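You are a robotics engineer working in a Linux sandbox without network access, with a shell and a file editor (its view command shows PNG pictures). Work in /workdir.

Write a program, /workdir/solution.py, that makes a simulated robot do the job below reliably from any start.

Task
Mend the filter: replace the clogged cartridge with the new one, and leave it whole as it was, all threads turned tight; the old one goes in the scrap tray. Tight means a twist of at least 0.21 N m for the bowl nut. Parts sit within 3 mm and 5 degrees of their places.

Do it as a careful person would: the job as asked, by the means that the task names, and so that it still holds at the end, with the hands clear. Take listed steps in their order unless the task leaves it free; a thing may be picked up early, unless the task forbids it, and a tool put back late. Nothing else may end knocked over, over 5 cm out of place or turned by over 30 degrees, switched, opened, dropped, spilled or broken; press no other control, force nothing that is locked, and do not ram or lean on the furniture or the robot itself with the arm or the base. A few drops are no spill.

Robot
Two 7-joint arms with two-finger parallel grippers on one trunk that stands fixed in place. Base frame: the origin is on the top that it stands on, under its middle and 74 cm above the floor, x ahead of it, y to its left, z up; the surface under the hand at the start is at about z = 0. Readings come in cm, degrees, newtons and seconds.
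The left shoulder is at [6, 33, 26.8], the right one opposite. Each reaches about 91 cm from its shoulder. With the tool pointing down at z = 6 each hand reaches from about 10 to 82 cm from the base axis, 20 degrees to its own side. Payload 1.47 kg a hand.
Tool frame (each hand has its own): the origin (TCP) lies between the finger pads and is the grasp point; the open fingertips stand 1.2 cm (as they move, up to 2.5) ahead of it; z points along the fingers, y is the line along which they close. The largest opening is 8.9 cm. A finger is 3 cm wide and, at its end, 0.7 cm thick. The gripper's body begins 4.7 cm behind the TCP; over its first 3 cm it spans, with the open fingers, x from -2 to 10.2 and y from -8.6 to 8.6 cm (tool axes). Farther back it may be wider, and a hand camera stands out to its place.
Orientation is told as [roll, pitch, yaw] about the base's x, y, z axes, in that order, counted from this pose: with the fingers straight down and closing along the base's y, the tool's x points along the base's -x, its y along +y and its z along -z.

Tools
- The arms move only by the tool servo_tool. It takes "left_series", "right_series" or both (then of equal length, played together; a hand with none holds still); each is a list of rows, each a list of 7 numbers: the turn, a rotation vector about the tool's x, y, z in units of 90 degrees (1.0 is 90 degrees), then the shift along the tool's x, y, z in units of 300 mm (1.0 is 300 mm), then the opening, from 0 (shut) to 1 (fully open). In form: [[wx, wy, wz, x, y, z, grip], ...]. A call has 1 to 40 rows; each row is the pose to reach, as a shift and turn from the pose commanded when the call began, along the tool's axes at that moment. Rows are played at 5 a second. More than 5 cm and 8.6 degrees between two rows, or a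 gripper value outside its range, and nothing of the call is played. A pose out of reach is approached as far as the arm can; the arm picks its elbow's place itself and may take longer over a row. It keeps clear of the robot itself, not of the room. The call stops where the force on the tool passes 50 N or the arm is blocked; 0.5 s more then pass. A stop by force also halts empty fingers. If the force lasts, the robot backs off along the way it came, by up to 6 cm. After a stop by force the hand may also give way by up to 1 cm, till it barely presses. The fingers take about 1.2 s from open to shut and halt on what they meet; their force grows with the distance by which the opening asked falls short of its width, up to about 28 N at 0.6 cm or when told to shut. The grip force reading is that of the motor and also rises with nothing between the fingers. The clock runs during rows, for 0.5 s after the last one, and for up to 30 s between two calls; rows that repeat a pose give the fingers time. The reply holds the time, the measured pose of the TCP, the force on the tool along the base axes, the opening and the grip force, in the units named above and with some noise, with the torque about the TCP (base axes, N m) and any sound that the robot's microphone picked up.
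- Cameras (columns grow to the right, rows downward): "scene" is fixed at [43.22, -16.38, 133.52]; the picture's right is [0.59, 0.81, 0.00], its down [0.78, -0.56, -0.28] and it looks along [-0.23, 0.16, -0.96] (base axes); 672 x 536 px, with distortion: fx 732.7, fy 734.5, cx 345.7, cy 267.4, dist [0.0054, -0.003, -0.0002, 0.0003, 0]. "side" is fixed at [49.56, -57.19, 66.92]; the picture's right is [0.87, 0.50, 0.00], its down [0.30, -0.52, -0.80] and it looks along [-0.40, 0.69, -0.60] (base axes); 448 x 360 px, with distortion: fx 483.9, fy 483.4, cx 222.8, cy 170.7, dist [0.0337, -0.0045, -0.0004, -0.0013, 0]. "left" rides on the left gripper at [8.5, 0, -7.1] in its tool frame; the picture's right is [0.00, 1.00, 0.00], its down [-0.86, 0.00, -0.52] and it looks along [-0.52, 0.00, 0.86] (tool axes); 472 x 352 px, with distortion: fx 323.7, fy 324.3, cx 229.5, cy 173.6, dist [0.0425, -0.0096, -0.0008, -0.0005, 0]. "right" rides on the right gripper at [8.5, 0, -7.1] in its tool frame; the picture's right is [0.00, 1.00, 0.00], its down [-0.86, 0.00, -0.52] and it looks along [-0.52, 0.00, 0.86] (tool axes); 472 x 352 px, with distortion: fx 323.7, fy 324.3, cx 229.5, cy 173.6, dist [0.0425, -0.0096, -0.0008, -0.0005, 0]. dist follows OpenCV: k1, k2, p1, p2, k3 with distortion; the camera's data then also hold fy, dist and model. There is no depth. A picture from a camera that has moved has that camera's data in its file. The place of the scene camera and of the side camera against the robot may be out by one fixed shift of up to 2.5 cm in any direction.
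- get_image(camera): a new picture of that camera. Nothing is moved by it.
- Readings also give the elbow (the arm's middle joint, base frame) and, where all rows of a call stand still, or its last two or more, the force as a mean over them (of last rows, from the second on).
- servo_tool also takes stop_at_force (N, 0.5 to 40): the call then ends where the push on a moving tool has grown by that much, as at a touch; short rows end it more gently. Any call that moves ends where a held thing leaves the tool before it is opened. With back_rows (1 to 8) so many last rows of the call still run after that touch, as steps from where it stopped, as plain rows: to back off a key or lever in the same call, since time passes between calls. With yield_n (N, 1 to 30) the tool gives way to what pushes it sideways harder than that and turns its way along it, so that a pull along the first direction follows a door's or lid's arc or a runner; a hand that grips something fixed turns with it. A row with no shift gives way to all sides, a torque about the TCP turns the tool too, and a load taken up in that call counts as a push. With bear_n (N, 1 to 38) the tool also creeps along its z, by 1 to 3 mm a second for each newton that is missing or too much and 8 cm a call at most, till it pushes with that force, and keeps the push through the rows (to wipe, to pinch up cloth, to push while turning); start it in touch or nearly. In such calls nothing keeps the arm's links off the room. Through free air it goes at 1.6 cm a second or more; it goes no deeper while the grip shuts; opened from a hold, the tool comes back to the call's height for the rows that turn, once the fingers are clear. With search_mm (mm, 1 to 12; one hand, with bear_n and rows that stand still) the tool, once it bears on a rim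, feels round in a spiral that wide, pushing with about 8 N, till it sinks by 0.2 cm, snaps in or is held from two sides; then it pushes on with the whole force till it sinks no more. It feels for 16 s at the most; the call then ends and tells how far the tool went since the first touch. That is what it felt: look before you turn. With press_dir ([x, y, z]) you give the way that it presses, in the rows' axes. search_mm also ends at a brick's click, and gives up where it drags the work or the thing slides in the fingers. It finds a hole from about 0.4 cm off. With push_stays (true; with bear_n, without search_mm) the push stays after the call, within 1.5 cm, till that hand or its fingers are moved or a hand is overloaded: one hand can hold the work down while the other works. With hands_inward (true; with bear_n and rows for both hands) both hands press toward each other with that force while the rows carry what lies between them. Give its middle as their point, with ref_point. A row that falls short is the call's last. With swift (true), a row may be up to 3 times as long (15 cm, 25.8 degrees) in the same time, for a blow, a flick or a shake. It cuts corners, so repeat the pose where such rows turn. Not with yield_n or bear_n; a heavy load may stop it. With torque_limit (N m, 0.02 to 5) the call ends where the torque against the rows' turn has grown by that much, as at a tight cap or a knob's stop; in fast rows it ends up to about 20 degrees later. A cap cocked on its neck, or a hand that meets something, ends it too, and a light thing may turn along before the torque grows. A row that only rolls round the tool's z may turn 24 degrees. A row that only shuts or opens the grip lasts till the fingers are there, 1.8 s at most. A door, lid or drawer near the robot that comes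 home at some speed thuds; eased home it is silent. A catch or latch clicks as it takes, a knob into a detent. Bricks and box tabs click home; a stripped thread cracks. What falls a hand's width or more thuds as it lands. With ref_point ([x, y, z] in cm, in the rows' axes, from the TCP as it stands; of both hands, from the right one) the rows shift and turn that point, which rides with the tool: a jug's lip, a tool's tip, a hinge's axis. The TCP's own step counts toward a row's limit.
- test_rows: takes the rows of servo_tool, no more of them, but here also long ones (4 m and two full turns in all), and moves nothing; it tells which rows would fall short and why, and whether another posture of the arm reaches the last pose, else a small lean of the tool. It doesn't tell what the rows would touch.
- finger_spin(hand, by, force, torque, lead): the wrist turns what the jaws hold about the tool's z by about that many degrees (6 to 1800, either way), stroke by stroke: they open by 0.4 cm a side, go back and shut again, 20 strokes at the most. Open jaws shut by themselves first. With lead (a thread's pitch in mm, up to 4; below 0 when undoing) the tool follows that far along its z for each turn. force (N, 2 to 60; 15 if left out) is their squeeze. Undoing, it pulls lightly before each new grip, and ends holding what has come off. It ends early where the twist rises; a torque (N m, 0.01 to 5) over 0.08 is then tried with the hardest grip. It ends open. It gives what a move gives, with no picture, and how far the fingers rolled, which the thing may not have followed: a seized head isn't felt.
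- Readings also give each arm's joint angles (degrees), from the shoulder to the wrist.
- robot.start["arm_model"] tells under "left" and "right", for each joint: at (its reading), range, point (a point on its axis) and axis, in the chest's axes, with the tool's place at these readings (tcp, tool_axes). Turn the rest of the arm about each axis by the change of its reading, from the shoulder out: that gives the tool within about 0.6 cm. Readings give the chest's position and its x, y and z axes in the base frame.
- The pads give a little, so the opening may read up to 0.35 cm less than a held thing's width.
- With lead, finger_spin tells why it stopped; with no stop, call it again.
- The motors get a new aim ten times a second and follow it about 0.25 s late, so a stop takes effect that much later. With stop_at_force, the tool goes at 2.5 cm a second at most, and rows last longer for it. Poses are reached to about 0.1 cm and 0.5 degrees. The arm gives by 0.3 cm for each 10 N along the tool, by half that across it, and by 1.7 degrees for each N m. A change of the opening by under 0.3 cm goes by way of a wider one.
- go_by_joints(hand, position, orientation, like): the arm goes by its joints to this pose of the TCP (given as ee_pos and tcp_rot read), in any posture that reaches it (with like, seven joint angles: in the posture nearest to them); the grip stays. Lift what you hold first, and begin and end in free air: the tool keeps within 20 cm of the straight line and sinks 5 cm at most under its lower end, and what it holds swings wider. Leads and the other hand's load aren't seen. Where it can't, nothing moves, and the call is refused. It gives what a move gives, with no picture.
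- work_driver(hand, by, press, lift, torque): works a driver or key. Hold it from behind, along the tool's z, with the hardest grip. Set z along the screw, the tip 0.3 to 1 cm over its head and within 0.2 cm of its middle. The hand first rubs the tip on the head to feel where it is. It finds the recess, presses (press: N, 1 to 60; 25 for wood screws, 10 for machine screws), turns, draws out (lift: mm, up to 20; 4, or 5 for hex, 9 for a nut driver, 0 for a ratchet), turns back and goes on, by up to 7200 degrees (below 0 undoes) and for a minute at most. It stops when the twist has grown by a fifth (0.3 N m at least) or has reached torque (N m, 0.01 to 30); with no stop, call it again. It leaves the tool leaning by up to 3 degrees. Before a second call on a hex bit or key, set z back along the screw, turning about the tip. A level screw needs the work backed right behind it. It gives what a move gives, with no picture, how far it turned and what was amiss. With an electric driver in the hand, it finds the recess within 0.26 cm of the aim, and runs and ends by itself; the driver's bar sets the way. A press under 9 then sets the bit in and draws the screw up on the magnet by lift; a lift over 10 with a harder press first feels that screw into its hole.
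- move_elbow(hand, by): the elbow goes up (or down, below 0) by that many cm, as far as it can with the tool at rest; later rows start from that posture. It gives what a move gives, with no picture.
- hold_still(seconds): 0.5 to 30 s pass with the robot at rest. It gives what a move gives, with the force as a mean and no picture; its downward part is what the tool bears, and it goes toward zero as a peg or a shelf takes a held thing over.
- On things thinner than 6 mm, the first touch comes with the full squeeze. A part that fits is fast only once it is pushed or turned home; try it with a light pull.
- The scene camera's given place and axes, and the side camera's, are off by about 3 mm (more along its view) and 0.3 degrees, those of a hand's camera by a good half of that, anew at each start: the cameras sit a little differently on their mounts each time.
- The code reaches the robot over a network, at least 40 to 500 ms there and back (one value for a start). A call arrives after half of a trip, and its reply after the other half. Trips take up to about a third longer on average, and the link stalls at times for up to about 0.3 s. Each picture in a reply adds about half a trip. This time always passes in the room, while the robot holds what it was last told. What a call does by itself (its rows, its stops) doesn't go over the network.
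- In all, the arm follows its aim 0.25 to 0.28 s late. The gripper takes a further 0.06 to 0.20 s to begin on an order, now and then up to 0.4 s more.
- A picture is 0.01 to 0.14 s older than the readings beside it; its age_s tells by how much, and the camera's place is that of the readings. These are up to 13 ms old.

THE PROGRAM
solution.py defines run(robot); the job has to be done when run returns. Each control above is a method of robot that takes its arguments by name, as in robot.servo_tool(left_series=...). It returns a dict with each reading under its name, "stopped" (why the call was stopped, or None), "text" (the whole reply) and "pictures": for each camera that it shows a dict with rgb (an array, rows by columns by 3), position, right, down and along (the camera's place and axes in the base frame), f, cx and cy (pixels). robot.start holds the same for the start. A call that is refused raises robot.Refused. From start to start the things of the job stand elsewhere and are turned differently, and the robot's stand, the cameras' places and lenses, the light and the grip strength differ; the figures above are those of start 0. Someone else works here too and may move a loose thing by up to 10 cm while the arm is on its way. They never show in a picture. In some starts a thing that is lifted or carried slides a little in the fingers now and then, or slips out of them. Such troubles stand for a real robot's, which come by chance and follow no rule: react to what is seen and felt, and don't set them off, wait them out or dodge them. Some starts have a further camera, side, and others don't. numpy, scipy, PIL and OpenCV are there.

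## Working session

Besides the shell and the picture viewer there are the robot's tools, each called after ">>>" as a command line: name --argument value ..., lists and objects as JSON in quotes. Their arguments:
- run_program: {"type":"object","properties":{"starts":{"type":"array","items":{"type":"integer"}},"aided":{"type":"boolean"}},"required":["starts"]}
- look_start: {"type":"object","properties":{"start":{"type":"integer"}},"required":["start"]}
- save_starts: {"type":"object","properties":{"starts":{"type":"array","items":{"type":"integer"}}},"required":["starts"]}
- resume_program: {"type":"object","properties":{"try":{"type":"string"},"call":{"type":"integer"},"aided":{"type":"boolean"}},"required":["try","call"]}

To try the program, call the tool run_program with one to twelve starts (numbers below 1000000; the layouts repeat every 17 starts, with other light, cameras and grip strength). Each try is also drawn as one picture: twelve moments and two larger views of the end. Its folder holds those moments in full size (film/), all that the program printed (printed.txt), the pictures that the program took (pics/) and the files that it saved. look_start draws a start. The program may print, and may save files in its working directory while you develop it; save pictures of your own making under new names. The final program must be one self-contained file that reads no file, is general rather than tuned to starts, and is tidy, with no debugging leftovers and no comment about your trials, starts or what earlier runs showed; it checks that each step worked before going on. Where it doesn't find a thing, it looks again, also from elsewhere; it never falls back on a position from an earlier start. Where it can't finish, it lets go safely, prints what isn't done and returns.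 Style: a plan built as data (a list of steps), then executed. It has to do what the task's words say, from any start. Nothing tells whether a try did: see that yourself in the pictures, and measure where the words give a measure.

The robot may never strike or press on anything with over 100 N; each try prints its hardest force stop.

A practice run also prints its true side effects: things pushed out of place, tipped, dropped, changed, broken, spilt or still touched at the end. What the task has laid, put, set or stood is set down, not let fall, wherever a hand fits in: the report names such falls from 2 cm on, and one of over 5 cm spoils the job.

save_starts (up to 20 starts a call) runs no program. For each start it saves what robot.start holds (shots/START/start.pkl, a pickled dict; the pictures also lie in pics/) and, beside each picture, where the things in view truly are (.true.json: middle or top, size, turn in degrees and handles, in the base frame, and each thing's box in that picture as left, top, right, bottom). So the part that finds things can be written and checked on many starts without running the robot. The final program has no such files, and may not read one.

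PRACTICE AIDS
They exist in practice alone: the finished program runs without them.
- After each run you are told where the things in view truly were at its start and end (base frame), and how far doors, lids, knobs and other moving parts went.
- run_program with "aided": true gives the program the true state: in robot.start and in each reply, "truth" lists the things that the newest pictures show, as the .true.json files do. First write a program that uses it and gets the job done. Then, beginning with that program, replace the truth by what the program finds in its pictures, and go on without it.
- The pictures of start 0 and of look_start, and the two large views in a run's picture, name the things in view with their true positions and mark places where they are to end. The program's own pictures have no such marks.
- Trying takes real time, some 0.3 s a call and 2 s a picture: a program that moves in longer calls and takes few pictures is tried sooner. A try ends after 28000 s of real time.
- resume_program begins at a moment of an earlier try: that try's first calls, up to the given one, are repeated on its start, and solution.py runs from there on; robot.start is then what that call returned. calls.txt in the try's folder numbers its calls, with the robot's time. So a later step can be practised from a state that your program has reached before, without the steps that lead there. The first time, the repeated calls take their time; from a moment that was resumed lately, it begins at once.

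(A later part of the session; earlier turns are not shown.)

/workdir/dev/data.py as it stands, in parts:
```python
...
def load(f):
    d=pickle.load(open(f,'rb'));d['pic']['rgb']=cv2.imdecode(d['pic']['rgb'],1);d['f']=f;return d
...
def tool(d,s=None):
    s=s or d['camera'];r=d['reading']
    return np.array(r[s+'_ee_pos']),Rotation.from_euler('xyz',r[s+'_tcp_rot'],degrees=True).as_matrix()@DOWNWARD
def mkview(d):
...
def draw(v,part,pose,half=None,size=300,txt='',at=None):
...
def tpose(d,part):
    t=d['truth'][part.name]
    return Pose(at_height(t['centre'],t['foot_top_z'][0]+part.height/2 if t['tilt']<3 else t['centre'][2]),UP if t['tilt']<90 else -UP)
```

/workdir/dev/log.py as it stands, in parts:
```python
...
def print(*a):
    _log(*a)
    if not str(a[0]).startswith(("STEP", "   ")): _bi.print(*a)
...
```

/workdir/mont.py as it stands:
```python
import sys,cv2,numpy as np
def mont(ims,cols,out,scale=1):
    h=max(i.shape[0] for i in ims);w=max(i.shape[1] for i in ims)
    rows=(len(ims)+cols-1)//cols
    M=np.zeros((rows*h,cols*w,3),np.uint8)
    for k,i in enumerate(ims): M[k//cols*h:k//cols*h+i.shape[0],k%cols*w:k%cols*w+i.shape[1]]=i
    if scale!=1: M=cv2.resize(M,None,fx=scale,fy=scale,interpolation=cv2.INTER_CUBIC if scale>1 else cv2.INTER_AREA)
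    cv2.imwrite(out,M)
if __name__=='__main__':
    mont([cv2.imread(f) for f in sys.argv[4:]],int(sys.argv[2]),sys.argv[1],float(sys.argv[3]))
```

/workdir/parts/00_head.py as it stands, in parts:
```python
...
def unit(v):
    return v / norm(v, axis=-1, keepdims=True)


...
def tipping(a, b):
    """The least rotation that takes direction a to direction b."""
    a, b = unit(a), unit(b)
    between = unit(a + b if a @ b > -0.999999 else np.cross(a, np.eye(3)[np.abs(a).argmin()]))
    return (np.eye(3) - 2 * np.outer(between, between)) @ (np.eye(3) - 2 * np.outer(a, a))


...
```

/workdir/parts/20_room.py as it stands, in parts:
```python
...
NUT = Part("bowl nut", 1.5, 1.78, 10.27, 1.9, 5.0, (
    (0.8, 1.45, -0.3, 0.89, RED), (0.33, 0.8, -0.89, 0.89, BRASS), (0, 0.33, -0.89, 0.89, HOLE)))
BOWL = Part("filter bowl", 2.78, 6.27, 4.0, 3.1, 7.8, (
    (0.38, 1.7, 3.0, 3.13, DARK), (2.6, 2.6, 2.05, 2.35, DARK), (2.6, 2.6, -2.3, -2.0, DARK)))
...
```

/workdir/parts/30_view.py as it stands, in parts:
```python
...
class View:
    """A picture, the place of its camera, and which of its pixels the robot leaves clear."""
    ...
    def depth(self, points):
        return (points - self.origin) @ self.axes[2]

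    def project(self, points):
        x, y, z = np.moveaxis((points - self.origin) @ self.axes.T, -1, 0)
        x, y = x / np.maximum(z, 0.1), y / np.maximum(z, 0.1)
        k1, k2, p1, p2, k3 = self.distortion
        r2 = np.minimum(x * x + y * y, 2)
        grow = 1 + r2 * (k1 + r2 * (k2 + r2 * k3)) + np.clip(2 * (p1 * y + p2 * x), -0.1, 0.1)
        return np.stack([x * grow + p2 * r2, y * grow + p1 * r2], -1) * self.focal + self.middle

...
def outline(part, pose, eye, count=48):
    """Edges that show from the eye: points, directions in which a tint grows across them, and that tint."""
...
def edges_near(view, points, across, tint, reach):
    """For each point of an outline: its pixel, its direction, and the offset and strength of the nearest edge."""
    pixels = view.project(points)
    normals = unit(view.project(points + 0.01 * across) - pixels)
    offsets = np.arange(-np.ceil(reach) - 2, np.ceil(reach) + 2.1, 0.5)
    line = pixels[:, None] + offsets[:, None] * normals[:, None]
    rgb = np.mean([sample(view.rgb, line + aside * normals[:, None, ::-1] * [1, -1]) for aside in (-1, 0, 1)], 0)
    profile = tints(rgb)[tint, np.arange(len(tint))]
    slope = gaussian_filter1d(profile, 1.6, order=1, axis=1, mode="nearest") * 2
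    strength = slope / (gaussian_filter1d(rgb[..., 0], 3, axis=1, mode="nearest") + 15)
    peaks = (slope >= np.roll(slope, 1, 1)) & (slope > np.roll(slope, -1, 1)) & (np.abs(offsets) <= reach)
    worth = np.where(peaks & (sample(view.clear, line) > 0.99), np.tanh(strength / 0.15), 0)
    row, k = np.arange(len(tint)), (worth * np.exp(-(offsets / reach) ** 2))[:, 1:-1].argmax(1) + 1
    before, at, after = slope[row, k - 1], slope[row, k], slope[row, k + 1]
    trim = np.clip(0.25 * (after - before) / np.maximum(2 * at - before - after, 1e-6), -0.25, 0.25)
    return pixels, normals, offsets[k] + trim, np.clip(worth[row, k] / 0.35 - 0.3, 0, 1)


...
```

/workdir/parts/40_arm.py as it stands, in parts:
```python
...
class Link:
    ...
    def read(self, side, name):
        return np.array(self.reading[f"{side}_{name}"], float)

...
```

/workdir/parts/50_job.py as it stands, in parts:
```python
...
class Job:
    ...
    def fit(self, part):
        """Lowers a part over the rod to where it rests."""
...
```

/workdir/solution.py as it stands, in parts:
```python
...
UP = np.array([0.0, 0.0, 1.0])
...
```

```bash
cd /workdir && cat parts/50_job.py dev/stub.py dev/log.py dev/data.py
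```

```text
# ---------------------------------------------------------------- the job

FOLDS = [(-45, 120), (-30, 90), (-30, 120), (-15, 90)]      # joints 2 and 4 of a waiting arm
SPIN_OPENING = 4.2
TIGHT, SNUG = 0.21, 0.31    # N m: the least twist that is asked for, and the twist that is aimed at


def from_above(point, *heights, step=15):
    """Choices for a stance: the tool points down over a point, turned any way."""
    return [[(at_height(point, z), pointing_down(yaw)) for z in heights] for yaw in range(0, 360, step)]


def over_rod(part):
    """The TCP's height where a held part is well clear of the rod."""
    return ROD_TOP + 2.5 + part.height / 2 + part.grip


class Job:
    def __init__(self, robot):
        self.link, self.room = Link(robot), Room()
        self.eyes = Eyes(self.link, self.room)
        self.arms = [Arm(self.link, self.room, side) for side in SIDES]
        self.fitter = self.nut_stance = self.spin = None

    def other(self, arm):
        return self.arms[arm is self.arms[0]]

    # ---- getting about

    def park(self, arm, busy):
        """Folds an arm away from the busy spheres and from what the scene camera has to see."""
        roll = np.clip(arm.joints[6], -90, 90)
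        options = np.array([arm.joints] + [[q1, q2, 0, q4, 0, 180 - q2 - q4, roll]
                                           for q1 in range(-165, 166, 15) for q2, q4 in FOLDS])
        centres, radii, links = body_spheres(arm.side, options, arm.width)
        centres, radii = centres[:, links >= 2], radii[links >= 2]
        crowding = np.maximum(12 - sphere_gaps(centres, radii, busy).min(1), 0)
        cost = 0.1 * crowding ** 2 + 0.5 * crowding + norm(options - arm.joints, axis=1) / 150
        for place in self.room.places():
            sight = np.c_[np.linspace(place, self.eyes.overhead, 30), np.linspace(7, 1, 30)]
            cost += np.clip(-sphere_gaps(centres, radii, sight).min(1) / 4, 0, 1.5)
        cost[1:] += 1 + 100 * (arm.gaps(options[1:], arm.width) < TRAVEL_GAPS + 1.5).any(1)
        cost[0] += 3 * (arm.pos[2] < 25)
        for k in np.argsort(cost)[:4]:
            path = arm.route(options[k]) if k else [arm.joints]
            if path:
                return arm.follow(path)

    def go(self, arm, stance):
        """Takes an arm to the first pose of a stance, with the other arm out of the way."""
        sweep = np.vstack([np.linspace(arm.joints, stance.joints[0], 5), stance.joints[1:]])
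        centres, radii, _ = body_spheres(arm.side, sweep, FULL_OPENING)
        self.park(self.other(arm), np.c_[centres.reshape(-1, 3), np.tile(radii, len(sweep))])
        path = arm.route(stance.joints[0])
        if not path:
            raise Setback(f"no clear way for the {arm.side} arm")
        arm.follow(path)

    def free_spot(self, part, arms):
        """A bare place near the filter that these arms reach."""
        room = self.room
        grid = room.plate.to_base(np.mgrid[-40:41:2, -30:41:2, 0:1].reshape(3, -1).T)
        feet = np.vstack([self.link.spheres(side)[:(BODY_LINK < 2).sum()] for side in SIDES] + [MAST])
        space = np.minimum.reduce([room.gaps(grid + 2 * UP, part if part in room.loose else None), room.edge_gap(grid) - 4,
                                   sphere_gaps(grid[None], 0, feet)[0] - 2])
        hidden = self.eyes.hidden_from_above(grid, feet)
        cost = norm(grid - room.plate.origin, axis=1) / 8 + 0.15 * np.maximum(11 - space, 0) ** 2 + 2 * hidden
        cost[(space < 6) | room.plate.covers(grid, PLATE_HALF + part.radius + 2.5)] = np.inf
        best, least = None, np.inf
        while cost.min() + len(arms) < least:
            spot = grid[cost.argmin()]
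            z = part.height / 2 + part.grip
            stances = [arm.stance(from_above(spot, z + 7, z, step=30), part.opening, part, alone=True) for arm in arms]
            total = cost.min() + sum(stance.cost if stance else np.inf for stance in stances)
            if total < least:
                best, least = spot, total
            cost[norm(grid - spot, axis=1) < 5] = np.inf
        if best is None:
            raise Setback(f"no free place for the {part.name}")
        return best

    # ---- looking

    def outlooks(self, around):
        """Yields cameras to look through, and moves the arms between them for new views."""
        yield from self.eyes.fixed
        yield from SIDES

    def survey(self):
        room = self.room
        for camera in self.outlooks(None):
            self.eyes.survey(camera)
            if room.plate and room.tray and NEW in room.loose:
                return
        raise Setback("they were not all seen")

    def find(self, part):
        for camera in self.outlooks(None):
            self.eyes.survey(camera)
            if part in self.room.loose:
                return self.room.loose[part]
        raise Setback(f"the {part.name} was not found")

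    def measure_filter(self):
        """Chooses the arm for the filter, and finds the filter's axis with the camera on it."""
        room, options = self.room, []
        grasp = room.place_of(NUT).centre + NUT.grip * UP
        errands = [(NEW, room.loose[NEW]), (OLD, room.standing(OLD, room.tray.origin))]
        for arm in self.arms:
            stances = [self.grasp_stance(arm, *errand) for errand in errands]
            detours = sum(min(stance.cost, 5) if stance else 5 for stance in stances) / 2
            for spin in (75, 45):
                stance = arm.stance(from_above(grasp, over_rod(NUT), grasp[2], step=10), NUT.opening, NUT, spin, True)
                if stance:
                    options.append((stance.cost + detours - spin / 20, spin, arm, stance))
        if not options:
            raise Setback("no arm reaches it")
        _, self.spin, self.fitter, self.nut_stance = min(options, key=lambda option: option[0])
        arm = self.fitter
        arm.open_to(FULL_OPENING)
        self.go(arm, self.nut_stance)
        views = [self.eyes.view(arm.side)]
        for angle in (-self.spin, 0, self.spin):
            for sideways in (-2, 2):
                rot = self.wrist_at(angle)
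                arm.line(grasp + 2 * UP + sideways * rot[:, 1], rot)
                views.append(self.eyes.view(arm.side))
        arm.line(grasp + 4 * UP)
        self.eyes.calibrate(views)

    # ---- taking and putting

    def grip(self, arm, part, pose):
        arm.open_to(0)
        if not -0.45 < arm.width - 2 * part.radius < 0.25:
            arm.open_to(part.opening)
            raise Setback(f"the fingers missed the {part.name}")
        arm.held, arm.hold, arm.span = part, pose.seen_from(arm.pos, arm.rot), arm.width
        self.room.loose.pop(part, None)

    def check_hold(self, arm):
        arm.hold = self.eyes.in_hand(arm.side, arm.held, arm.hold)

    def pull_out(self, part):
        """Draws the topmost part of the filter off the rod."""
        arm, place = self.fitter, self.room.place_of(part)
        grasp = place.centre + part.grip * UP
        stance = arm.stance(from_above(grasp, over_rod(part), grasp[2]), part.opening, part, alone=True)
        if not stance:
            raise Setback(f"the {part.name} is out of reach")
        arm.open_to(part.opening)
        self.go(arm, stance)
        self.eyes.locate(arm.side, part, place)
        arm.line(grasp + 5 * UP)
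        if arm.line(grasp, step=0.5, stop_at_force=6):
            raise Setback(f"the fingers met something on their way to the {part.name}")
        self.grip(arm, part, place)
        self.lift_off(arm)

    def lift_off(self, arm):
        part = arm.held
        if arm.line(at_height(arm.aim[0], over_rod(part)), step=0.5, stop_at_force=15):
            raise Setback(f"the {part.name} does not come off")
        self.room.fitted.discard(part)
        self.check_hold(arm)

    def grasp_stance(self, arm, part, pose):
        z = pose.centre[2] + part.grip
        return arm.stance(from_above(pose.centre, z + 7, z), part.opening, part, alone=True)

    def pick_up(self, arm, part, stance):
        """Takes a loose part; gives up early where it is no longer under the hand."""
        arm.open_to(part.opening)
        self.go(arm, stance)
        planned = self.room.loose[part]
        for height in (3.2, 0):
            pose = self.eyes.locate(arm.side, part, self.room.loose.pop(part))
            if not pose:
                return
            self.room.loose[part] = pose
            if norm(pose.centre - planned.centre) > 1.5:
                return
            grasp = stance.poses[1][0] + pose.centre - planned.centre
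            if arm.line(grasp + height * UP, step=0.5, stop_at_force=5):
                raise Setback(f"the fingers met something on their way to the {part.name}")
        self.eyes.locate(arm.side, part, pose)
        self.grip(arm, part, pose)
        arm.shift(5 * UP, step=1)
        self.check_hold(arm)

    def fetch(self, part, arm):
        """Gets a part into this hand, by way of the other hand where it is out of reach."""
        other = self.other(arm)
        for _ in range(8):
            if arm.held == part:
                return
            if other.held == part:
                self.set_down(other, self.free_spot(part, self.arms))
            elif part in self.room.fitted:
                self.pull_out(part)
            else:
                pose = self.find(part)
                options = [(stance.cost + 5 * (taker is other), taker, stance) for taker in self.arms
                           if (stance := self.grasp_stance(taker, part, pose))]
                if not options:
                    raise Setback(f"the {part.name} is out of reach")
                _, taker, stance = min(options, key=lambda option: option[0])
                self.pick_up(taker, part, stance)
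        raise Setback(f"the {part.name} could not be picked up")

    def set_down(self, arm, spot):
        part = arm.held
        rest = Pose(at_height(spot, self.room.floor_at(spot) + part.height / 2), UP)
        stance = self.grasp_stance(arm, part, rest)
        if not stance:
            raise Setback(f"the place for the {part.name} is out of reach")
        self.go(arm, stance)
        self.check_hold(arm)
        self.eyes.survey("scene")
        down = rest.centre - arm.aim[1] @ arm.hold.centre
        if arm.line(down + 0.7 * UP, step=0.5, stop_at_force=4):
            raise Setback(f"something is in the way of the {part.name}")
        arm.line(down - 0.4 * UP, step=0.12, stop_at_force=2.5)
        self.room.loose[part] = rest
        arm.open_to(part.opening)
        arm.shift(7 * UP, step=1.2)
        self.eyes.locate(arm.side, part, rest)

    def set_aside(self, part):
        self.fetch(part, self.fitter)
        self.set_down(self.fitter, self.free_spot(part, [self.fitter]))

    def scrap(self, part):
        self.eyes.survey("scene")
        rest = Pose(at_height(self.room.tray.origin, TRAY_FLOOR + part.height / 2), UP)
        arm = self.fitter if self.grasp_stance(self.fitter, part, rest) else self.other(self.fitter)
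        self.fetch(part, arm)
        self.set_down(arm, self.room.tray.origin)

    def fit(self, part):
        """Lowers a part over the rod to where it rests."""
        arm, place = self.fitter, self.room.place_of(part)
        self.fetch(part, arm)
        foot = THREAD_START if part == NUT else part.seat
        rest = at_height(place.centre, foot + part.height / 2)
        stance = self.nut_stance if part == NUT else arm.stance(
            from_above(rest, over_rod(part), rest[2] + part.grip), part.opening, part, alone=True)
        if not stance:
            raise Setback("the filter is out of reach")
        self.go(arm, stance)
        self.check_hold(arm)
        down = rest - arm.aim[1] @ arm.hold.centre
        arm.settle(down + (ROD_TOP + 0.5 - foot) * UP)
        self.check_hold(arm)
        if not arm.line(down + 1.2 * UP, step=0.4, stop_at_force=4):
            arm.line(down - 0.4 * UP, step=0.12, stop_at_force=3)
        if arm.pos[2] > down[2] + 0.25:
            arm.line(at_height(down, over_rod(part)), step=0.5, stop_at_force=15)
            raise Setback(f"the {part.name} did not go home")
        self.room.fitted.add(part)
        self.check_hold(arm)
        if part != NUT:
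            arm.open_to(part.opening)
            arm.line(at_height(down, ROD_TOP + 5), step=1.2)
            self.eyes.locate(arm.side, part, place)

    # ---- the thread

    def wrist_at(self, angle):
        """The tool's rotation over the nut, turned clockwise by an angle from the middle of its range."""
        return self.nut_stance.poses[1][1] @ about("z", angle)

    def wrist_angle(self):
        return Rotation.from_matrix(self.wrist_at(0).T @ self.fitter.aim[1]).as_rotvec(degrees=True)[2]

    def grip_nut(self, foot, angle):
        arm, pose = self.fitter, Pose(at_height(self.room.plate.origin, foot + NUT.height / 2), UP)
        arm.open_to(NUT.opening)
        arm.line(arm.aim[0], self.wrist_at(angle), turn=22)
        arm.settle(pose.centre + NUT.grip * UP)
        self.grip(arm, NUT, pose)

    def unscrew(self):
        arm, foot, rise = self.fitter, NUT.seat, THREAD_PITCH * self.spin / 180
        while foot < THREAD_START + 0.4:
            self.grip_nut(foot, self.spin)
            arm.line(arm.aim[0] + rise * UP, self.wrist_at(-self.spin), turn=22)
            foot += rise
            if not arm.shift(0.5 * UP, step=0.12, stop_at_force=3):
                return self.lift_off(arm)
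        raise Setback("it does not come off its thread")

    def tighten(self):
        arm, foot, sink = self.fitter, THREAD_START, THREAD_PITCH * self.spin / 180
        while not arm.line(arm.aim[0] - sink * UP, self.wrist_at(self.spin), turn=12, torque_limit=0.12):
            foot -= sink
            if foot < NUT.seat - 0.4:
                raise Setback("it does not take its thread")
            self.grip_nut(max(foot, NUT.seat), -self.spin)
        self.grip_nut(NUT.seat, (self.wrist_angle() + self.spin) % 30 - self.spin)
        for _ in range(20):
            arm.play([(arm.aim[0], self.wrist_at(self.wrist_angle() + 3), 0)] * 5)
            if arm.twist > SNUG:
                break
        else:
            raise Setback("the twist did not rise")
        arm.open_to(NUT.opening)
        arm.shift(5 * UP, step=1)
        self.eyes.locate(arm.side, NUT, self.room.place_of(NUT))

    def stand_clear(self):
        for arm in self.arms:
            self.park(arm, np.array([[*self.room.plate.origin, 15]]))
        self.eyes.survey("scene")


PLAN = [
    ("find the filter, the tray and the new cartridge", Job.survey),
    ("measure where the filter stands", Job.measure_filter),
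    ("unscrew the bowl nut", Job.unscrew),
    ("set the bowl nut aside", Job.set_aside, NUT),
    ("set the bowl aside", Job.set_aside, BOWL),
    ("put the clogged cartridge in the scrap tray", Job.scrap, OLD),
    ("fit the new cartridge", Job.fit, NEW),
    ("fit the bowl", Job.fit, BOWL),
    ("set the bowl nut on its thread", Job.fit, NUT),
    ("turn the bowl nut tight", Job.tighten),
    ("take the hands clear", Job.stand_clear),
]


def run(robot):
    job = Job(robot)
    for title, action, *arguments in PLAN:
        print("STEP", title)
        action(job, *arguments)
class Eyes:
    def __init__(self, link, room):
        self.link, self.room = link, room
        pics = link.robot.start["pictures"]
        self.fixed = [c for c in ("scene", "side") if c in pics]
        self.overhead = np.array(pics["scene"]["position"])

    def hidden_from_above(self, points, spheres):
        d = unit(points - self.overhead); c = spheres[:, :3] - self.overhead
        return (norm(c, axis=1) ** 2 - (d @ c.T) ** 2 < (spheres[:, 3] + 3) ** 2).any(1)

    def view(self, camera):
        return self.link.call("get_image", camera=camera)

    def pose(self, part):
        t = TRUTH[part.name]
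        if t["tilt"] > 20: raise RuntimeError(f"fallen {t}")
        return Pose(at_height(t["centre"], np.mean(t["foot_top_z"])), UP)

    def survey(self, camera):
        self.view(camera)
        if camera == "scene" and "side" in self.fixed: self.view("side")
        room, th = self.room, TRUTH
        if not room.plate: room.plate = Site(at_height(th['bowl nut']['centre'], 0), th['bowl nut']['yaw'])
        room.tray = Site(at_height(th['scrap']['top'], 0), th['scrap']['yaw'])
        L = th.get('vacuum filter leaflet')
        if L: room.leaflet = Site(at_height(L['centre'], 0) - about('z', L['yaw']) @ [0, 9.65, 0], L['yaw'])
        for part in (NUT, BOWL, OLD, NEW):
            if part not in room.fitted and th[part.name]["foot_top_z"][0] < .6: room.loose[part] = self.pose(part)

    def calibrate(self, views): pass

    def locate(self, side, part, guess):
        self.view(side)
        return self.pose(part)

    def in_hand(self, side, part, hold):
        self.view(side)
        rot = Rotation.from_euler("xyz", self.link.read(side, "tcp_rot"), degrees=True).as_matrix() @ DOWNWARD
        h = self.pose(part).seen_from(self.link.read(side, "ee_pos"), rot)
        print("   HOLD", part.name, h.centre.round(2), "was", hold.centre.round(2), TRUTH[part.name]["tilt"])
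        return h if norm(h.centre - hold.centre) > .15 else hold




# ---- development logging
import pickle as _pk, time as _tm, traceback as _tb
np.set_printoptions(precision=2, suppress=True, linewidth=200)
TRUTH = {}
_LOG = open("log.txt", "w", buffering=1)
import builtins as _bi
def _log(*a): _bi.print(*a, file=_LOG)
def print(*a):
    _log(*a)
    if not str(a[0]).startswith(("STEP", "   ")): _bi.print(*a)
_N = [0]
_call0, _run0 = Link.call, run
def _truth(reply):
    out = []
    for t in reply.get("truth") or []:
        old = TRUTH.get(t["name"])
        if old and (old.get("centre", old.get("top")) != t.get("centre", t.get("top")) or old.get("tilt") != t.get("tilt") or old["yaw"] != t["yaw"]):
            out.append(f'{t["name"][:6]}{t.get("centre", t.get("top"))} y{t["yaw"]:.0f} t{t.get("tilt")}')
        TRUTH[t["name"]] = t
    return " ".join(out)
def _call(self, control, **kw):
    cpu = _tm.process_time() - _N[1]
    try: r = _call0(self, control, **kw)
    except Refusal as e:
        _log("REFUSED", e, np.round(kw.get("like", [])), str(kw)[:300] if control != "go_by_joints" else ""); raise
    _N[0] += 1
    tr = _truth(r)
    if control == "get_image":
        p = dict(r["pictures"][kw["camera"]]); p["rgb"] = cv2.imencode(".png", p["rgb"])[1]
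        who = [f.name for f in _tb.extract_stack()[-6:-1]]
        _pk.dump(dict(pic=p, camera=kw["camera"], reading={k: v for k, v in self.reading.items() if k not in ("pictures", "arm_model", "truth")}, truth=dict(TRUTH), who=who), open(f'v{_N[0]:04d}_{kw["camera"]}.pkl', "wb"))
        _log(f'{_N[0]} {r.get("clock")} image {kw["camera"]} {tr}' + (f' cpu {cpu:.1f}' if cpu > 1 else ''))
    else:
        s = kw.get("hand") or ("left" if "left_series" in kw else "right" if "right_series" in kw else _N[2]); _N[2] = s
        g = lambda n: r.get(f"{s}_{n}")
        ex = " | ".join(l for l in r["text"].split("\n") if not l.startswith(("left_", "right_", "chest", "clock", "left joints", "right joints")))
        opts = {k: v for k, v in kw.items() if not k.endswith("series") and k not in ("hand", "position", "orientation", "like")}
        q = ""
        if control == "go_by_joints": q = f'q{np.round(g("joint angles")).astype(int).tolist()} dq {np.abs(np.subtract(g("joint angles"), kw["like"])).max():.0f}'
        _log(f'{_N[0]} {r.get("clock")} {control[:5]} {s[0]} {g("ee_pos")} {g("tcp_rot")} F{g("wrist_force")} T{g("ft_torque")[2]} w{g("grip_width")}/{g("finger_force")} {q} {opts or ""} {"STOP" if r["stopped"] else ""} {ex[:150]} {tr}' + (f' cpu {cpu:.1f}' if cpu > 1 else ''))
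    _N[1] = _tm.process_time()
    return r
Link.call = _call
def run(robot):
    _N[:] = [0, _tm.process_time(), "left"]
    _truth(robot.start)
    try: _run0(robot)
    except Exception as e:
        _log(_tb.format_exc()); print("CRASH", repr(e)[:200])
import glob,pickle,cv2,json,numpy as np,sys
sys.path.insert(0,'/workdir')
from mont import mont
def load(f):
    d=pickle.load(open(f,'rb'));d['pic']['rgb']=cv2.imdecode(d['pic']['rgb'],1);d['f']=f;return d
def proj(p,X):
    c=(np.array(X,float)-p['position'])@np.array([p['right'],p['down'],p['along']]).T
    return np.array([p['f']*c[0]/c[2]+p['cx'],p['f']*c[1]/c[2]+p['cy']]),c[2]
def crop(p,X,half=5,size=240,im=None):
    uv,z=proj(p,X);s=size/2/(half*p['f']/z)
    return cv2.warpAffine((p['rgb'][...,::-1] if im is None else im).copy(),np.array([[s,0,size/2-s*uv[0]],[0,s,size/2-s*uv[1]]]),(size,size),flags=cv2.INTER_CUBIC)
import os,time
for _f in sorted(glob.glob('/workdir/parts/*.py')): exec(compile(open(_f).read(),_f,'exec'))
np.set_printoptions(precision=2,suppress=True,linewidth=200)
PARTS=(NUT,BOWL,OLD,NEW)
def tool(d,s=None):
    s=s or d['camera'];r=d['reading']
    return np.array(r[s+'_ee_pos']),Rotation.from_euler('xyz',r[s+'_tcp_rot'],degrees=True).as_matrix()@DOWNWARD
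def mkview(d):
    v=View(d['pic']);r=d['reading']
    for s in SIDES:
        w=r[s+'_grip_width']
        if s!=d['camera']:
            c,rad,_=body_spheres(s,r[s+'_joint angles'],w);v.cover_spheres(np.c_[c[0],rad+1])
        else:
            p,R=tool(d)
            for sg in(-1,1): v.cover(p+np.array([(x,sg*(w/2+y),z) for x in(-1.6,1.6) for y,z in((-.05,fingertip(w)+.1),(.8,fingertip(w)+.1),(-.05,-4),(4,-4))])@R.T)
    v.cover_spheres(MAST[:-3]);return v
def draw(v,part,pose,half=None,size=300,txt='',at=None):
    X=pose.centre if at is None else at;half=half or part.radius*1.2+part.height*.35
    uv=v.project(X);s=size/2/(half*v.focal[0]/v.depth(X));o=size/2-s*uv
    im=(255*(v.rgb[...,::-1]/255)**.7*(.75+.25*v.clear[...,None])+(1-v.clear[...,None])*[40,0,0]).astype(np.uint8)
    im=cv2.warpAffine(im,np.array([[s,0,o[0]],[0,s,o[1]]]),(size,size),flags=cv2.INTER_CUBIC)
    if pose:
        P,A,T=outline(part,pose,v.origin)
        for q,t in zip(v.project(P)*s+o,T): cv2.circle(im,tuple(np.clip(q*16,-1e6,1e6).astype(int).tolist()),16,(0,255,0) if t else (0,255,255),-1,cv2.LINE_AA,4)
    for k,l in enumerate(txt.split('\n')): cv2.putText(im,l,(3,14+14*k),0,.45,(255,0,255),1,cv2.LINE_AA)
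    return im
def tpose(d,part):
    t=d['truth'][part.name]
    return Pose(at_height(t['centre'],t['foot_top_z'][0]+part.height/2 if t['tilt']<3 else t['centre'][2]),UP if t['tilt']<90 else -UP)
```

```bash
cd /workdir && cat mont.py && cat > /tmp/a.py <<'E'
exec(open('dev/data.py').read())
import collections
fs=sorted(glob.glob('runs/019_start5/**/v*.pkl',recursive=True))
for f in fs:
    d=load(f); print(f[-16:],d['who'][-4:], d['reading'].get(d['camera']+'_ee_pos'), d['reading'].get(d['camera']+'_grip_width'))
print(json.dumps(d['truth'],indent=0)[:2500].replace('\n',' '))
E
python3 /tmp/a.py; ls runs/019_start5 | head
```

```text
import sys,cv2,numpy as np
def mont(ims,cols,out,scale=1):
    h=max(i.shape[0] for i in ims);w=max(i.shape[1] for i in ims)
    rows=(len(ims)+cols-1)//cols
    M=np.zeros((rows*h,cols*w,3),np.uint8)
    for k,i in enumerate(ims): M[k//cols*h:k//cols*h+i.shape[0],k%cols*w:k%cols*w+i.shape[1]]=i
    if scale!=1: M=cv2.resize(M,None,fx=scale,fy=scale,interpolation=cv2.INTER_CUBIC if scale>1 else cv2.INTER_AREA)
    cv2.imwrite(out,M)
if __name__=='__main__':
    mont([cv2.imread(f) for f in sys.argv[4:]],int(sys.argv[2]),sys.argv[1],float(sys.argv[3]))
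/v0001_scene.pkl ['_run0', 'survey', 'survey', 'view'] None None
5/v0002_side.pkl ['_run0', 'survey', 'survey', 'view'] None None
5/v0008_left.pkl ['run', '_run0', 'measure_filter', 'view'] [45.05, 10.98, 16.96] 8.88
5/v0010_left.pkl ['run', '_run0', 'measure_filter', 'view'] [44.14, 12.85, 15.02] 8.88
5/v0012_left.pkl ['run', '_run0', 'measure_filter', 'view'] [45.79, 9.07, 15.12] 8.88
5/v0014_left.pkl ['run', '_run0', 'measure_filter', 'view'] [46.48, 12.31, 15.06] 8.88
5/v0016_left.pkl ['run', '_run0', 'measure_filter', 'view'] [43.5, 9.76, 14.99] 8.88
5/v0018_left.pkl ['run', '_run0', 'measure_filter', 'view'] [46.67, 9.88, 15.0] 8.88
5/v0020_left.pkl ['run', '_run0', 'measure_filter', 'view'] [43.41, 12.11, 15.1] 8.88
5/v0147_left.pkl ['lift_off', 'check_hold', 'in_hand', 'view'] [45.03, 10.95, 16.83] 2.92
5/v0152_left.pkl ['set_down', 'check_hold', 'in_hand', 'view'] [30.94, 21.01, 9.76] 2.92
/v0153_scene.pkl ['set_aside', 'set_down', 'survey', 'view'] None None
5/v0154_side.pkl ['set_aside', 'set_down', 'survey', 'view'] None None
5/v0159_left.pkl ['set_aside', 'set_down', 'locate', 'view'] [30.93, 20.93, 9.82] 4.97
5/v0166_left.pkl ['fetch', 'pull_out', 'locate', 'view'] [45.01, 10.98, 20.38] 8.16
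5/v0171_left.pkl ['lift_off', 'check_hold', 'in_hand', 'view'] [44.94, 10.98, 20.4] 5.58
5/v0177_left.pkl ['set_down', 'check_hold', 'in_hand', 'view'] [27.0, 4.99, 13.18] 5.58
/v0178_scene.pkl ['set_aside', 'set_down', 'survey', 'view'] None None
5/v0179_side.pkl ['set_aside', 'set_down', 'survey', 'view'] None None
5/v0184_left.pkl ['set_aside', 'set_down', 'locate', 'view'] [26.94, 4.99, 13.22] 8.22
/v0185_scene.pkl ['_run0', 'scrap', 'survey', 'view'] None None
5/v0186_side.pkl ['_run0', 'scrap', 'survey', 'view'] None None
5/v0192_left.pkl ['fetch', 'pull_out', 'locate', 'view'] [45.0, 10.95, 19.74] 6.61
5/v0197_left.pkl ['lift_off', 'check_hold', 'in_hand', 'view'] [44.96, 11.0, 19.6] 3.84
5/v0202_left.pkl ['set_down', 'check_hold', 'in_hand', 'view'] [66.98, 9.92, 12.91] 3.84
/v0203_scene.pkl ['scrap', 'set_down', 'survey', 'view'] None None
5/v0204_side.pkl ['scrap', 'set_down', 'survey', 'view'] None None
5/v0209_left.pkl ['scrap', 'set_down', 'locate', 'view'] [66.85, 9.92, 12.88] 6.63
/v0210_scene.pkl ['fetch', 'find', 'survey', 'view'] None None
5/v0211_side.pkl ['fetch', 'find', 'survey', 'view'] None None
5/v0217_left.pkl ['fetch', 'pick_up', 'locate', 'view'] [44.18, 18.04, 12.49] 6.6
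5/v0219_left.pkl ['fetch', 'pick_up', 'locate', 'view'] [44.15, 17.99, 8.69] 6.6
5/v0221_left.pkl ['fetch', 'pick_up', 'locate', 'view'] [44.19, 18.02, 5.43] 6.6
5/v0224_left.pkl ['pick_up', 'check_hold', 'in_hand', 'view'] [44.23, 18.07, 10.54] 3.95
5/v0227_left.pkl ['fit', 'check_hold', 'in_hand', 'view'] [45.05, 11.08, 19.61] 3.95
5/v0232_left.pkl ['fit', 'check_hold', 'in_hand', 'view'] [44.98, 11.01, 17.58] 3.95
5/v0235_left.pkl ['fit', 'check_hold', 'in_hand', 'view'] [45.01, 11.03, 9.45] 3.95
5/v0238_left.pkl ['_run0', 'fit', 'locate', 'view'] [44.93, 11.01, 16.71] 6.55
/v0239_scene.pkl ['fetch', 'find', 'survey', 'view'] None None
5/v0240_side.pkl ['fetch', 'find', 'survey', 'view'] None None
5/v0246_left.pkl ['fetch', 'pick_up', 'locate', 'view'] [27.04, 4.99, 13.27] 8.16
5/v0248_left.pkl ['fetch', 'pick_up', 'locate', 'view'] [27.04, 4.99, 9.49] 8.16
5/v0250_left.pkl ['fetch', 'pick_up', 'locate', 'view'] [27.03, 5.03, 6.2] 8.16
5/v0253_left.pkl ['pick_up', 'check_hold', 'in_hand', 'view'] [27.02, 5.06, 11.24] 5.45
5/v0259_left.pkl ['fit', 'check_hold', 'in_hand', 'view'] [45.01, 10.97, 20.43] 5.45
5/v0265_left.pkl ['fit', 'check_hold', 'in_hand', 'view'] [45.11, 11.07, 18.43] 5.45
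5/v0268_left.pkl ['fit', 'check_hold', 'in_hand', 'view'] [45.05, 10.97, 10.25] 5.45
5/v0271_left.pkl ['_run0', 'fit', 'locate', 'view'] [45.03, 11.02, 16.6] 8.2
/v0272_scene.pkl ['fetch', 'find', 'survey', 'view'] None None
5/v0273_side.pkl ['fetch', 'find', 'survey', 'view'] None None
5/v0279_left.pkl ['fetch', 'pick_up', 'locate', 'view'] [30.92, 21.07, 9.76] 5.0
5/v0281_left.pkl ['fetch', 'pick_up', 'locate', 'view'] [31.02, 21.01, 6.05] 5.0
5/v0283_left.pkl ['fetch', 'pick_up', 'locate', 'view'] [31.02, 20.98, 2.86] 5.0
5/v0286_left.pkl ['pick_up', 'check_hold', 'in_hand', 'view'] [31.0, 20.98, 7.79] 2.98
5/v0291_left.pkl ['fit', 'check_hold', 'in_hand', 'view'] [44.99, 11.03, 16.95] 2.98
5/v0296_left.pkl ['fit', 'check_hold', 'in_hand', 'view'] [44.99, 10.98, 15.0] 2.98
5/v0299_left.pkl ['fit', 'check_hold', 'in_hand', 'view'] [45.0, 10.99, 13.78] 2.98
5/v0416_left.pkl ['_run0', 'tighten', 'locate', 'view'] [45.06, 10.99, 18.14] 4.99
/v0420_scene.pkl ['_run0', 'stand_clear', 'survey', 'view'] None None
5/v0421_side.pkl ['_run0', 'stand_clear', 'survey', 'view'] None None
{ "new cartridge": { "name": "new cartridge", "centre": [ 45.0, 11.0, 6.8 ], "size": [ 4.0, 4.0, 5.5 ], "yaw": -141.0, "tilt": 0, "foot_top_z": [ 4.0, 9.5 ] }, "filter bowl": { "name": "filter bowl", "centre": [ 45.0, 11.0, 7.2 ], "size": [ 5.6, 5.5, 6.3 ], "yaw": 180.0, "tilt": 0, "foot_top_z": [ 4.0, 10.3 ] }, "bowl nut": { "name": "bowl nut", "centre": [ 45.0, 11.0, 11.2 ], "size": [ 3.0, 3.0, 1.8 ], "yaw": 110.0, "tilt": 0, "foot_top_z": [ 10.3, 12.0 ] }, "clogged cartridge": { "name": "clogged cartridge", "centre": [ 67.0, 9.9, 3.2 ], "size": [ 4.0, 4.0, 5.5 ], "yaw": -165.0, "tilt": 0, "foot_top_z": [ 0.4, 5.9 ] }, "scrap": { "name": "scrap", "top": [ 67.0, 10.0, 0.4 ], "size": [ 16.4, 12.4 ],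 "yaw": 180.0 }, "vacuum filter leaflet": { "name": "vacuum filter leaflet", "centre": [ 56.5, -16.7, 13.3 ], "size": [ 42.0, 19.3, 26.5 ], "yaw": 164.0, "tilt": 0, "foot_top_z": [ 0.0, 26.5 ] }, "scrap tray": { "name": "scrap tray", "centre": [ 67.0, 10.0, 1.8 ], "size": [ 17.0, 13.0, 3.5 ], "yaw": 180.0, "tilt": 0, "foot_top_z": [ 0.0, 3.5 ] } }
calls.txt
film
film.png
log.txt
pics
printed.txt
solution.py
v0001_scene.pkl
v0002_side.pkl
v0008_left.pkl
```

```bash
cd /workdir && cat > /tmp/a.py <<'E'
exec(open('dev/data.py').read())
ims=[]
for run,L in (('019_start5',[(166,BOWL),(248,BOWL),(253,BOWL),(14,NUT),(281,NUT),(286,NUT)]),):
  for n,part in L:
    d=load(glob.glob(f'runs/{run}/v{n:04d}*')[0]); v=View(d['pic'])
    ims.append(draw(v,part,None,size=500,at=tpose(d,part).centre,txt=str(n)))
mont(ims,3,'v/a.png')
E
python3 /tmp/a.py
```

```text
(no output)
```

View /workdir/v/a.png

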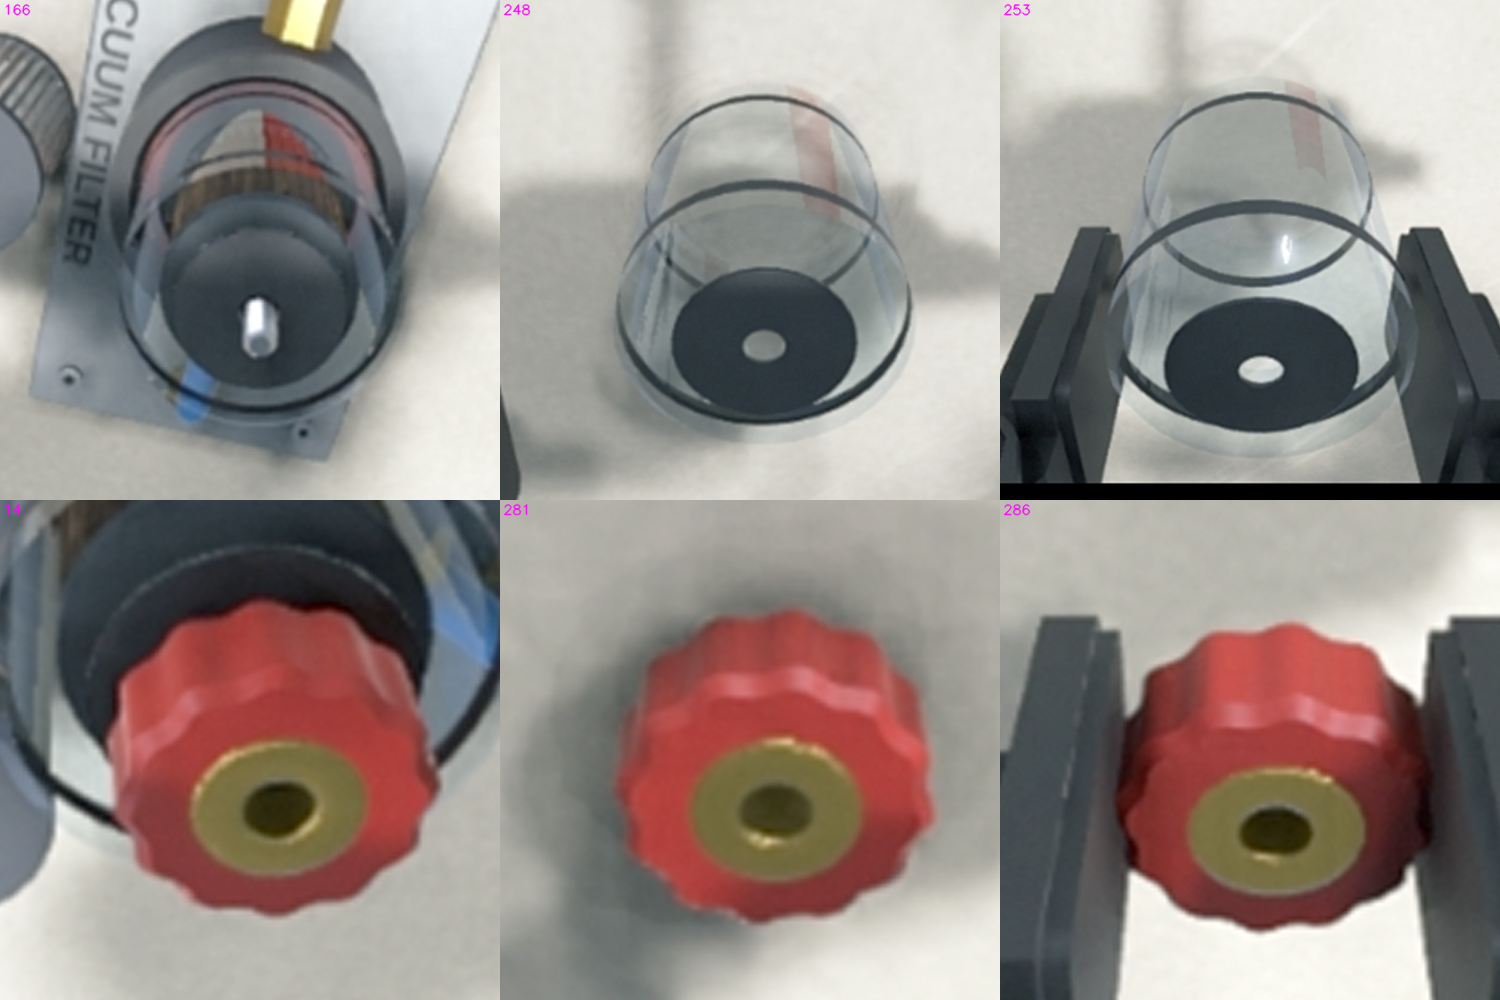

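```bash
cd /workdir && cat > dev/dims.py <<'E'
exec(open('dev/data.py').read())
import dataclasses,collections
def pics(part):
    out=[]
    for f in sorted(glob.glob('runs/01[49]_*/v*_left.pkl')+glob.glob('runs/01[49]_*/v*_right.pkl')):
        d=pickle.load(open(f,'rb'))
        if 'locate' not in d['who'] or part.name not in d['truth']: continue
        t=d['truth'][part.name]; p,R=tool(d)
        if t['tilt']>1 or t['foot_top_z'][0]>.1 or norm((p-t['centre'])[:2])>1: continue
        d=load(f); out.append((mkview(d),tpose(d,part),f))
    return out
def refine(part,P,reach):
    rows=collections.defaultdict(list);qs=[];ims=[]
    for v,g,f in P:
        q,pose=fit(v,part,g,[.5,.5,.05,.2,.2],reach=.4);qs.append(q)
        ims.append(draw(v,part,pose,txt=f'{f[9:22]} {q:.2f}',size=375))
        pts,ac,ti=outline(part,pose,v.origin);sc=v.focal[0]/v.depth(pose.centre)
        px,n,off,st=edges_near(v,pts,ac,ti,reach*sc)
        loc=(pts-pose.centre)@tipping(UP,pose.axis);rad=unit((pts-pose.centre)*[1,1,0])
        J=np.c_[((v.project(pts+.01*rad)-px)*n).sum(1),((v.project(pts+.01*UP)-px)*n).sum(1)]*100
        for l,j,o,s in zip(loc,J,off,st): rows[round(norm(l[:2]),2),round(l[2],2)].append((*j/sc,o/sc,s))
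    print('quality',np.mean(qs),np.min(qs))
    for k in sorted({(r,z) for b in part.bodies for r in b[:2] for z in b[2:4]}):
        a=np.array(rows.get(k,[]))
        if len(a)<30: continue
        s=least_squares(lambda x:np.r_[(a[:,:2]@x-a[:,2])*a[:,3],x*.3],[0,0],loss='soft_l1',f_scale=.02)
        print(k,'->',np.array(k)+s.x,len(a),'strength',a[:,3].mean().round(2),'mad',np.median(abs(s.fun)).round(3))
    return ims
if __name__=='__main__':
    part=eval(sys.argv[1]);P=pics(part);print(len(P))
    if len(sys.argv)>3: part=dataclasses.replace(part,bodies=eval(sys.argv[3]))
    ims=refine(part,P,float(sys.argv[2]));mont(ims[::max(1,len(ims)//8)][:8],4,'v/a.png')
E
python3 dev/dims.py BOWL .25 "((0.35,1.5,3.0,3.13,DARK),(2.7,2.7,1.6,1.85,DARK),(2.7,2.7,-2.4,-2.15,DARK))"
```

```text
38
quality 0.2685292049244187 0.1963062656317451
(0.35, 3.0) -> [0.34 3.03] 332 strength 0.86 mad 0.083
(0.35, 3.13) -> [0.31 3.14] 310 strength 0.94 mad 0.107
(1.5, 3.0) -> [1.57 2.89] 649 strength 0.68 mad 0.036
(1.5, 3.13) -> [1.55 3.21] 759 strength 0.65 mad 0.04
(2.7, -2.4) -> [ 2.77 -2.44] 1345 strength 0.8 mad 0.046
(2.7, -2.15) -> [ 2.75 -2.05] 1345 strength 0.8 mad 0.04
(2.7, 1.6) -> [2.75 1.77] 1496 strength 0.68 mad 0.033
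(2.7, 1.85) -> [2.69 1.97] 1559 strength 0.77 mad 0.062
```

View /workdir/v/a.png

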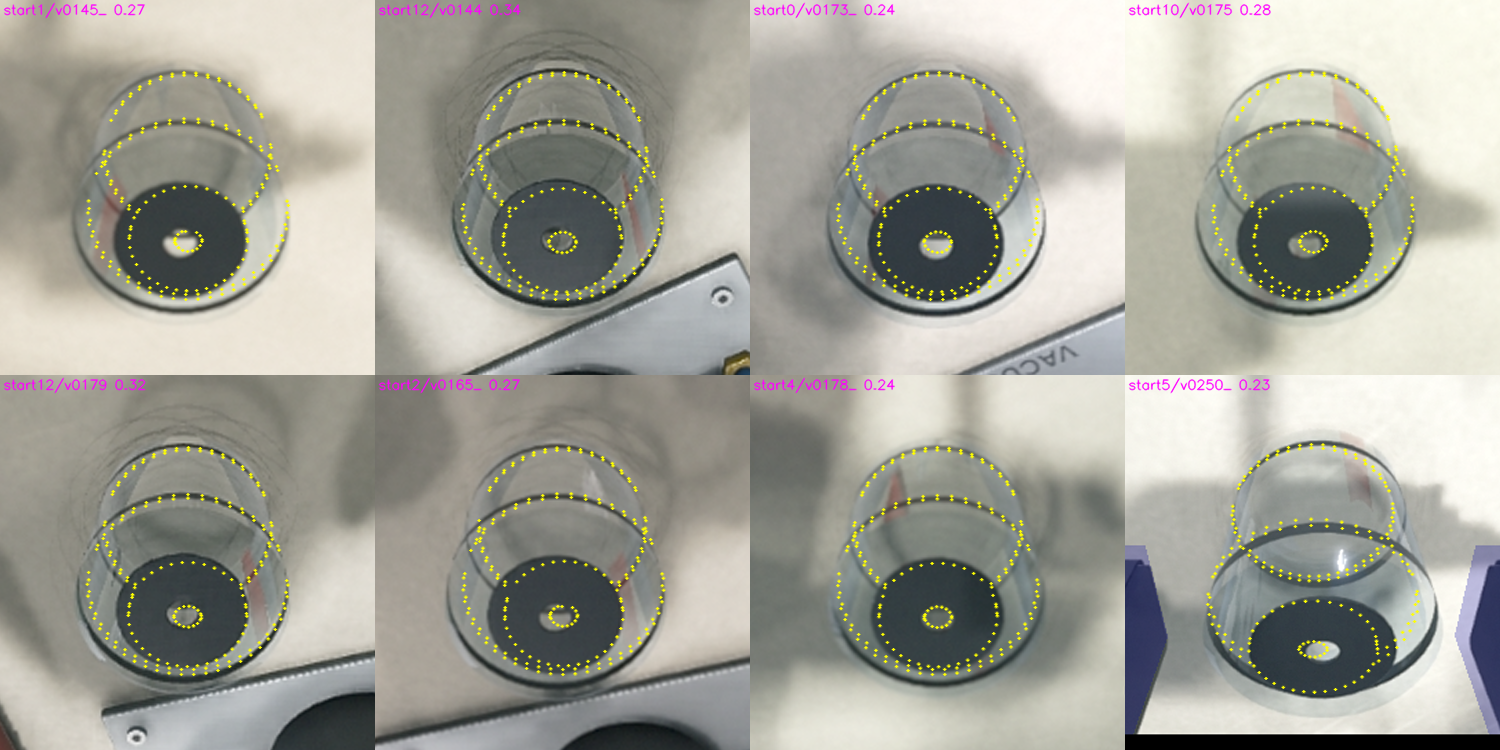

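```bash
cd /workdir && python3 dev/dims.py BOWL .2 "((0.38,1.68,3.0,3.13,DARK),(2.78,2.78,2.1,2.35,DARK),(2.78,2.78,-2.4,-2.15,DARK))"
```

```text
38
quality 0.5120167716348593 0.2617052363366967
(0.38, 3.0) -> [0.39 3.05] 333 strength 0.98 mad 0.016
(0.38, 3.13) -> [0.38 3.14] 267 strength 0.99 mad 0.023
(1.68, 3.0) -> [1.69 3.04] 685 strength 1.0 mad 0.019
(1.68, 3.13) -> [1.69 3.13] 822 strength 0.95 mad 0.02
(2.78, -2.4) -> [ 2.83 -2.34] 1327 strength 0.89 mad 0.03
(2.78, -2.15) -> [ 2.82 -1.91] 1358 strength 0.88 mad 0.032
(2.78, 2.1) -> [2.82 1.96] 1610 strength 0.92 mad 0.035
(2.78, 2.35) -> [2.82 2.32] 1697 strength 0.93 mad 0.036
```

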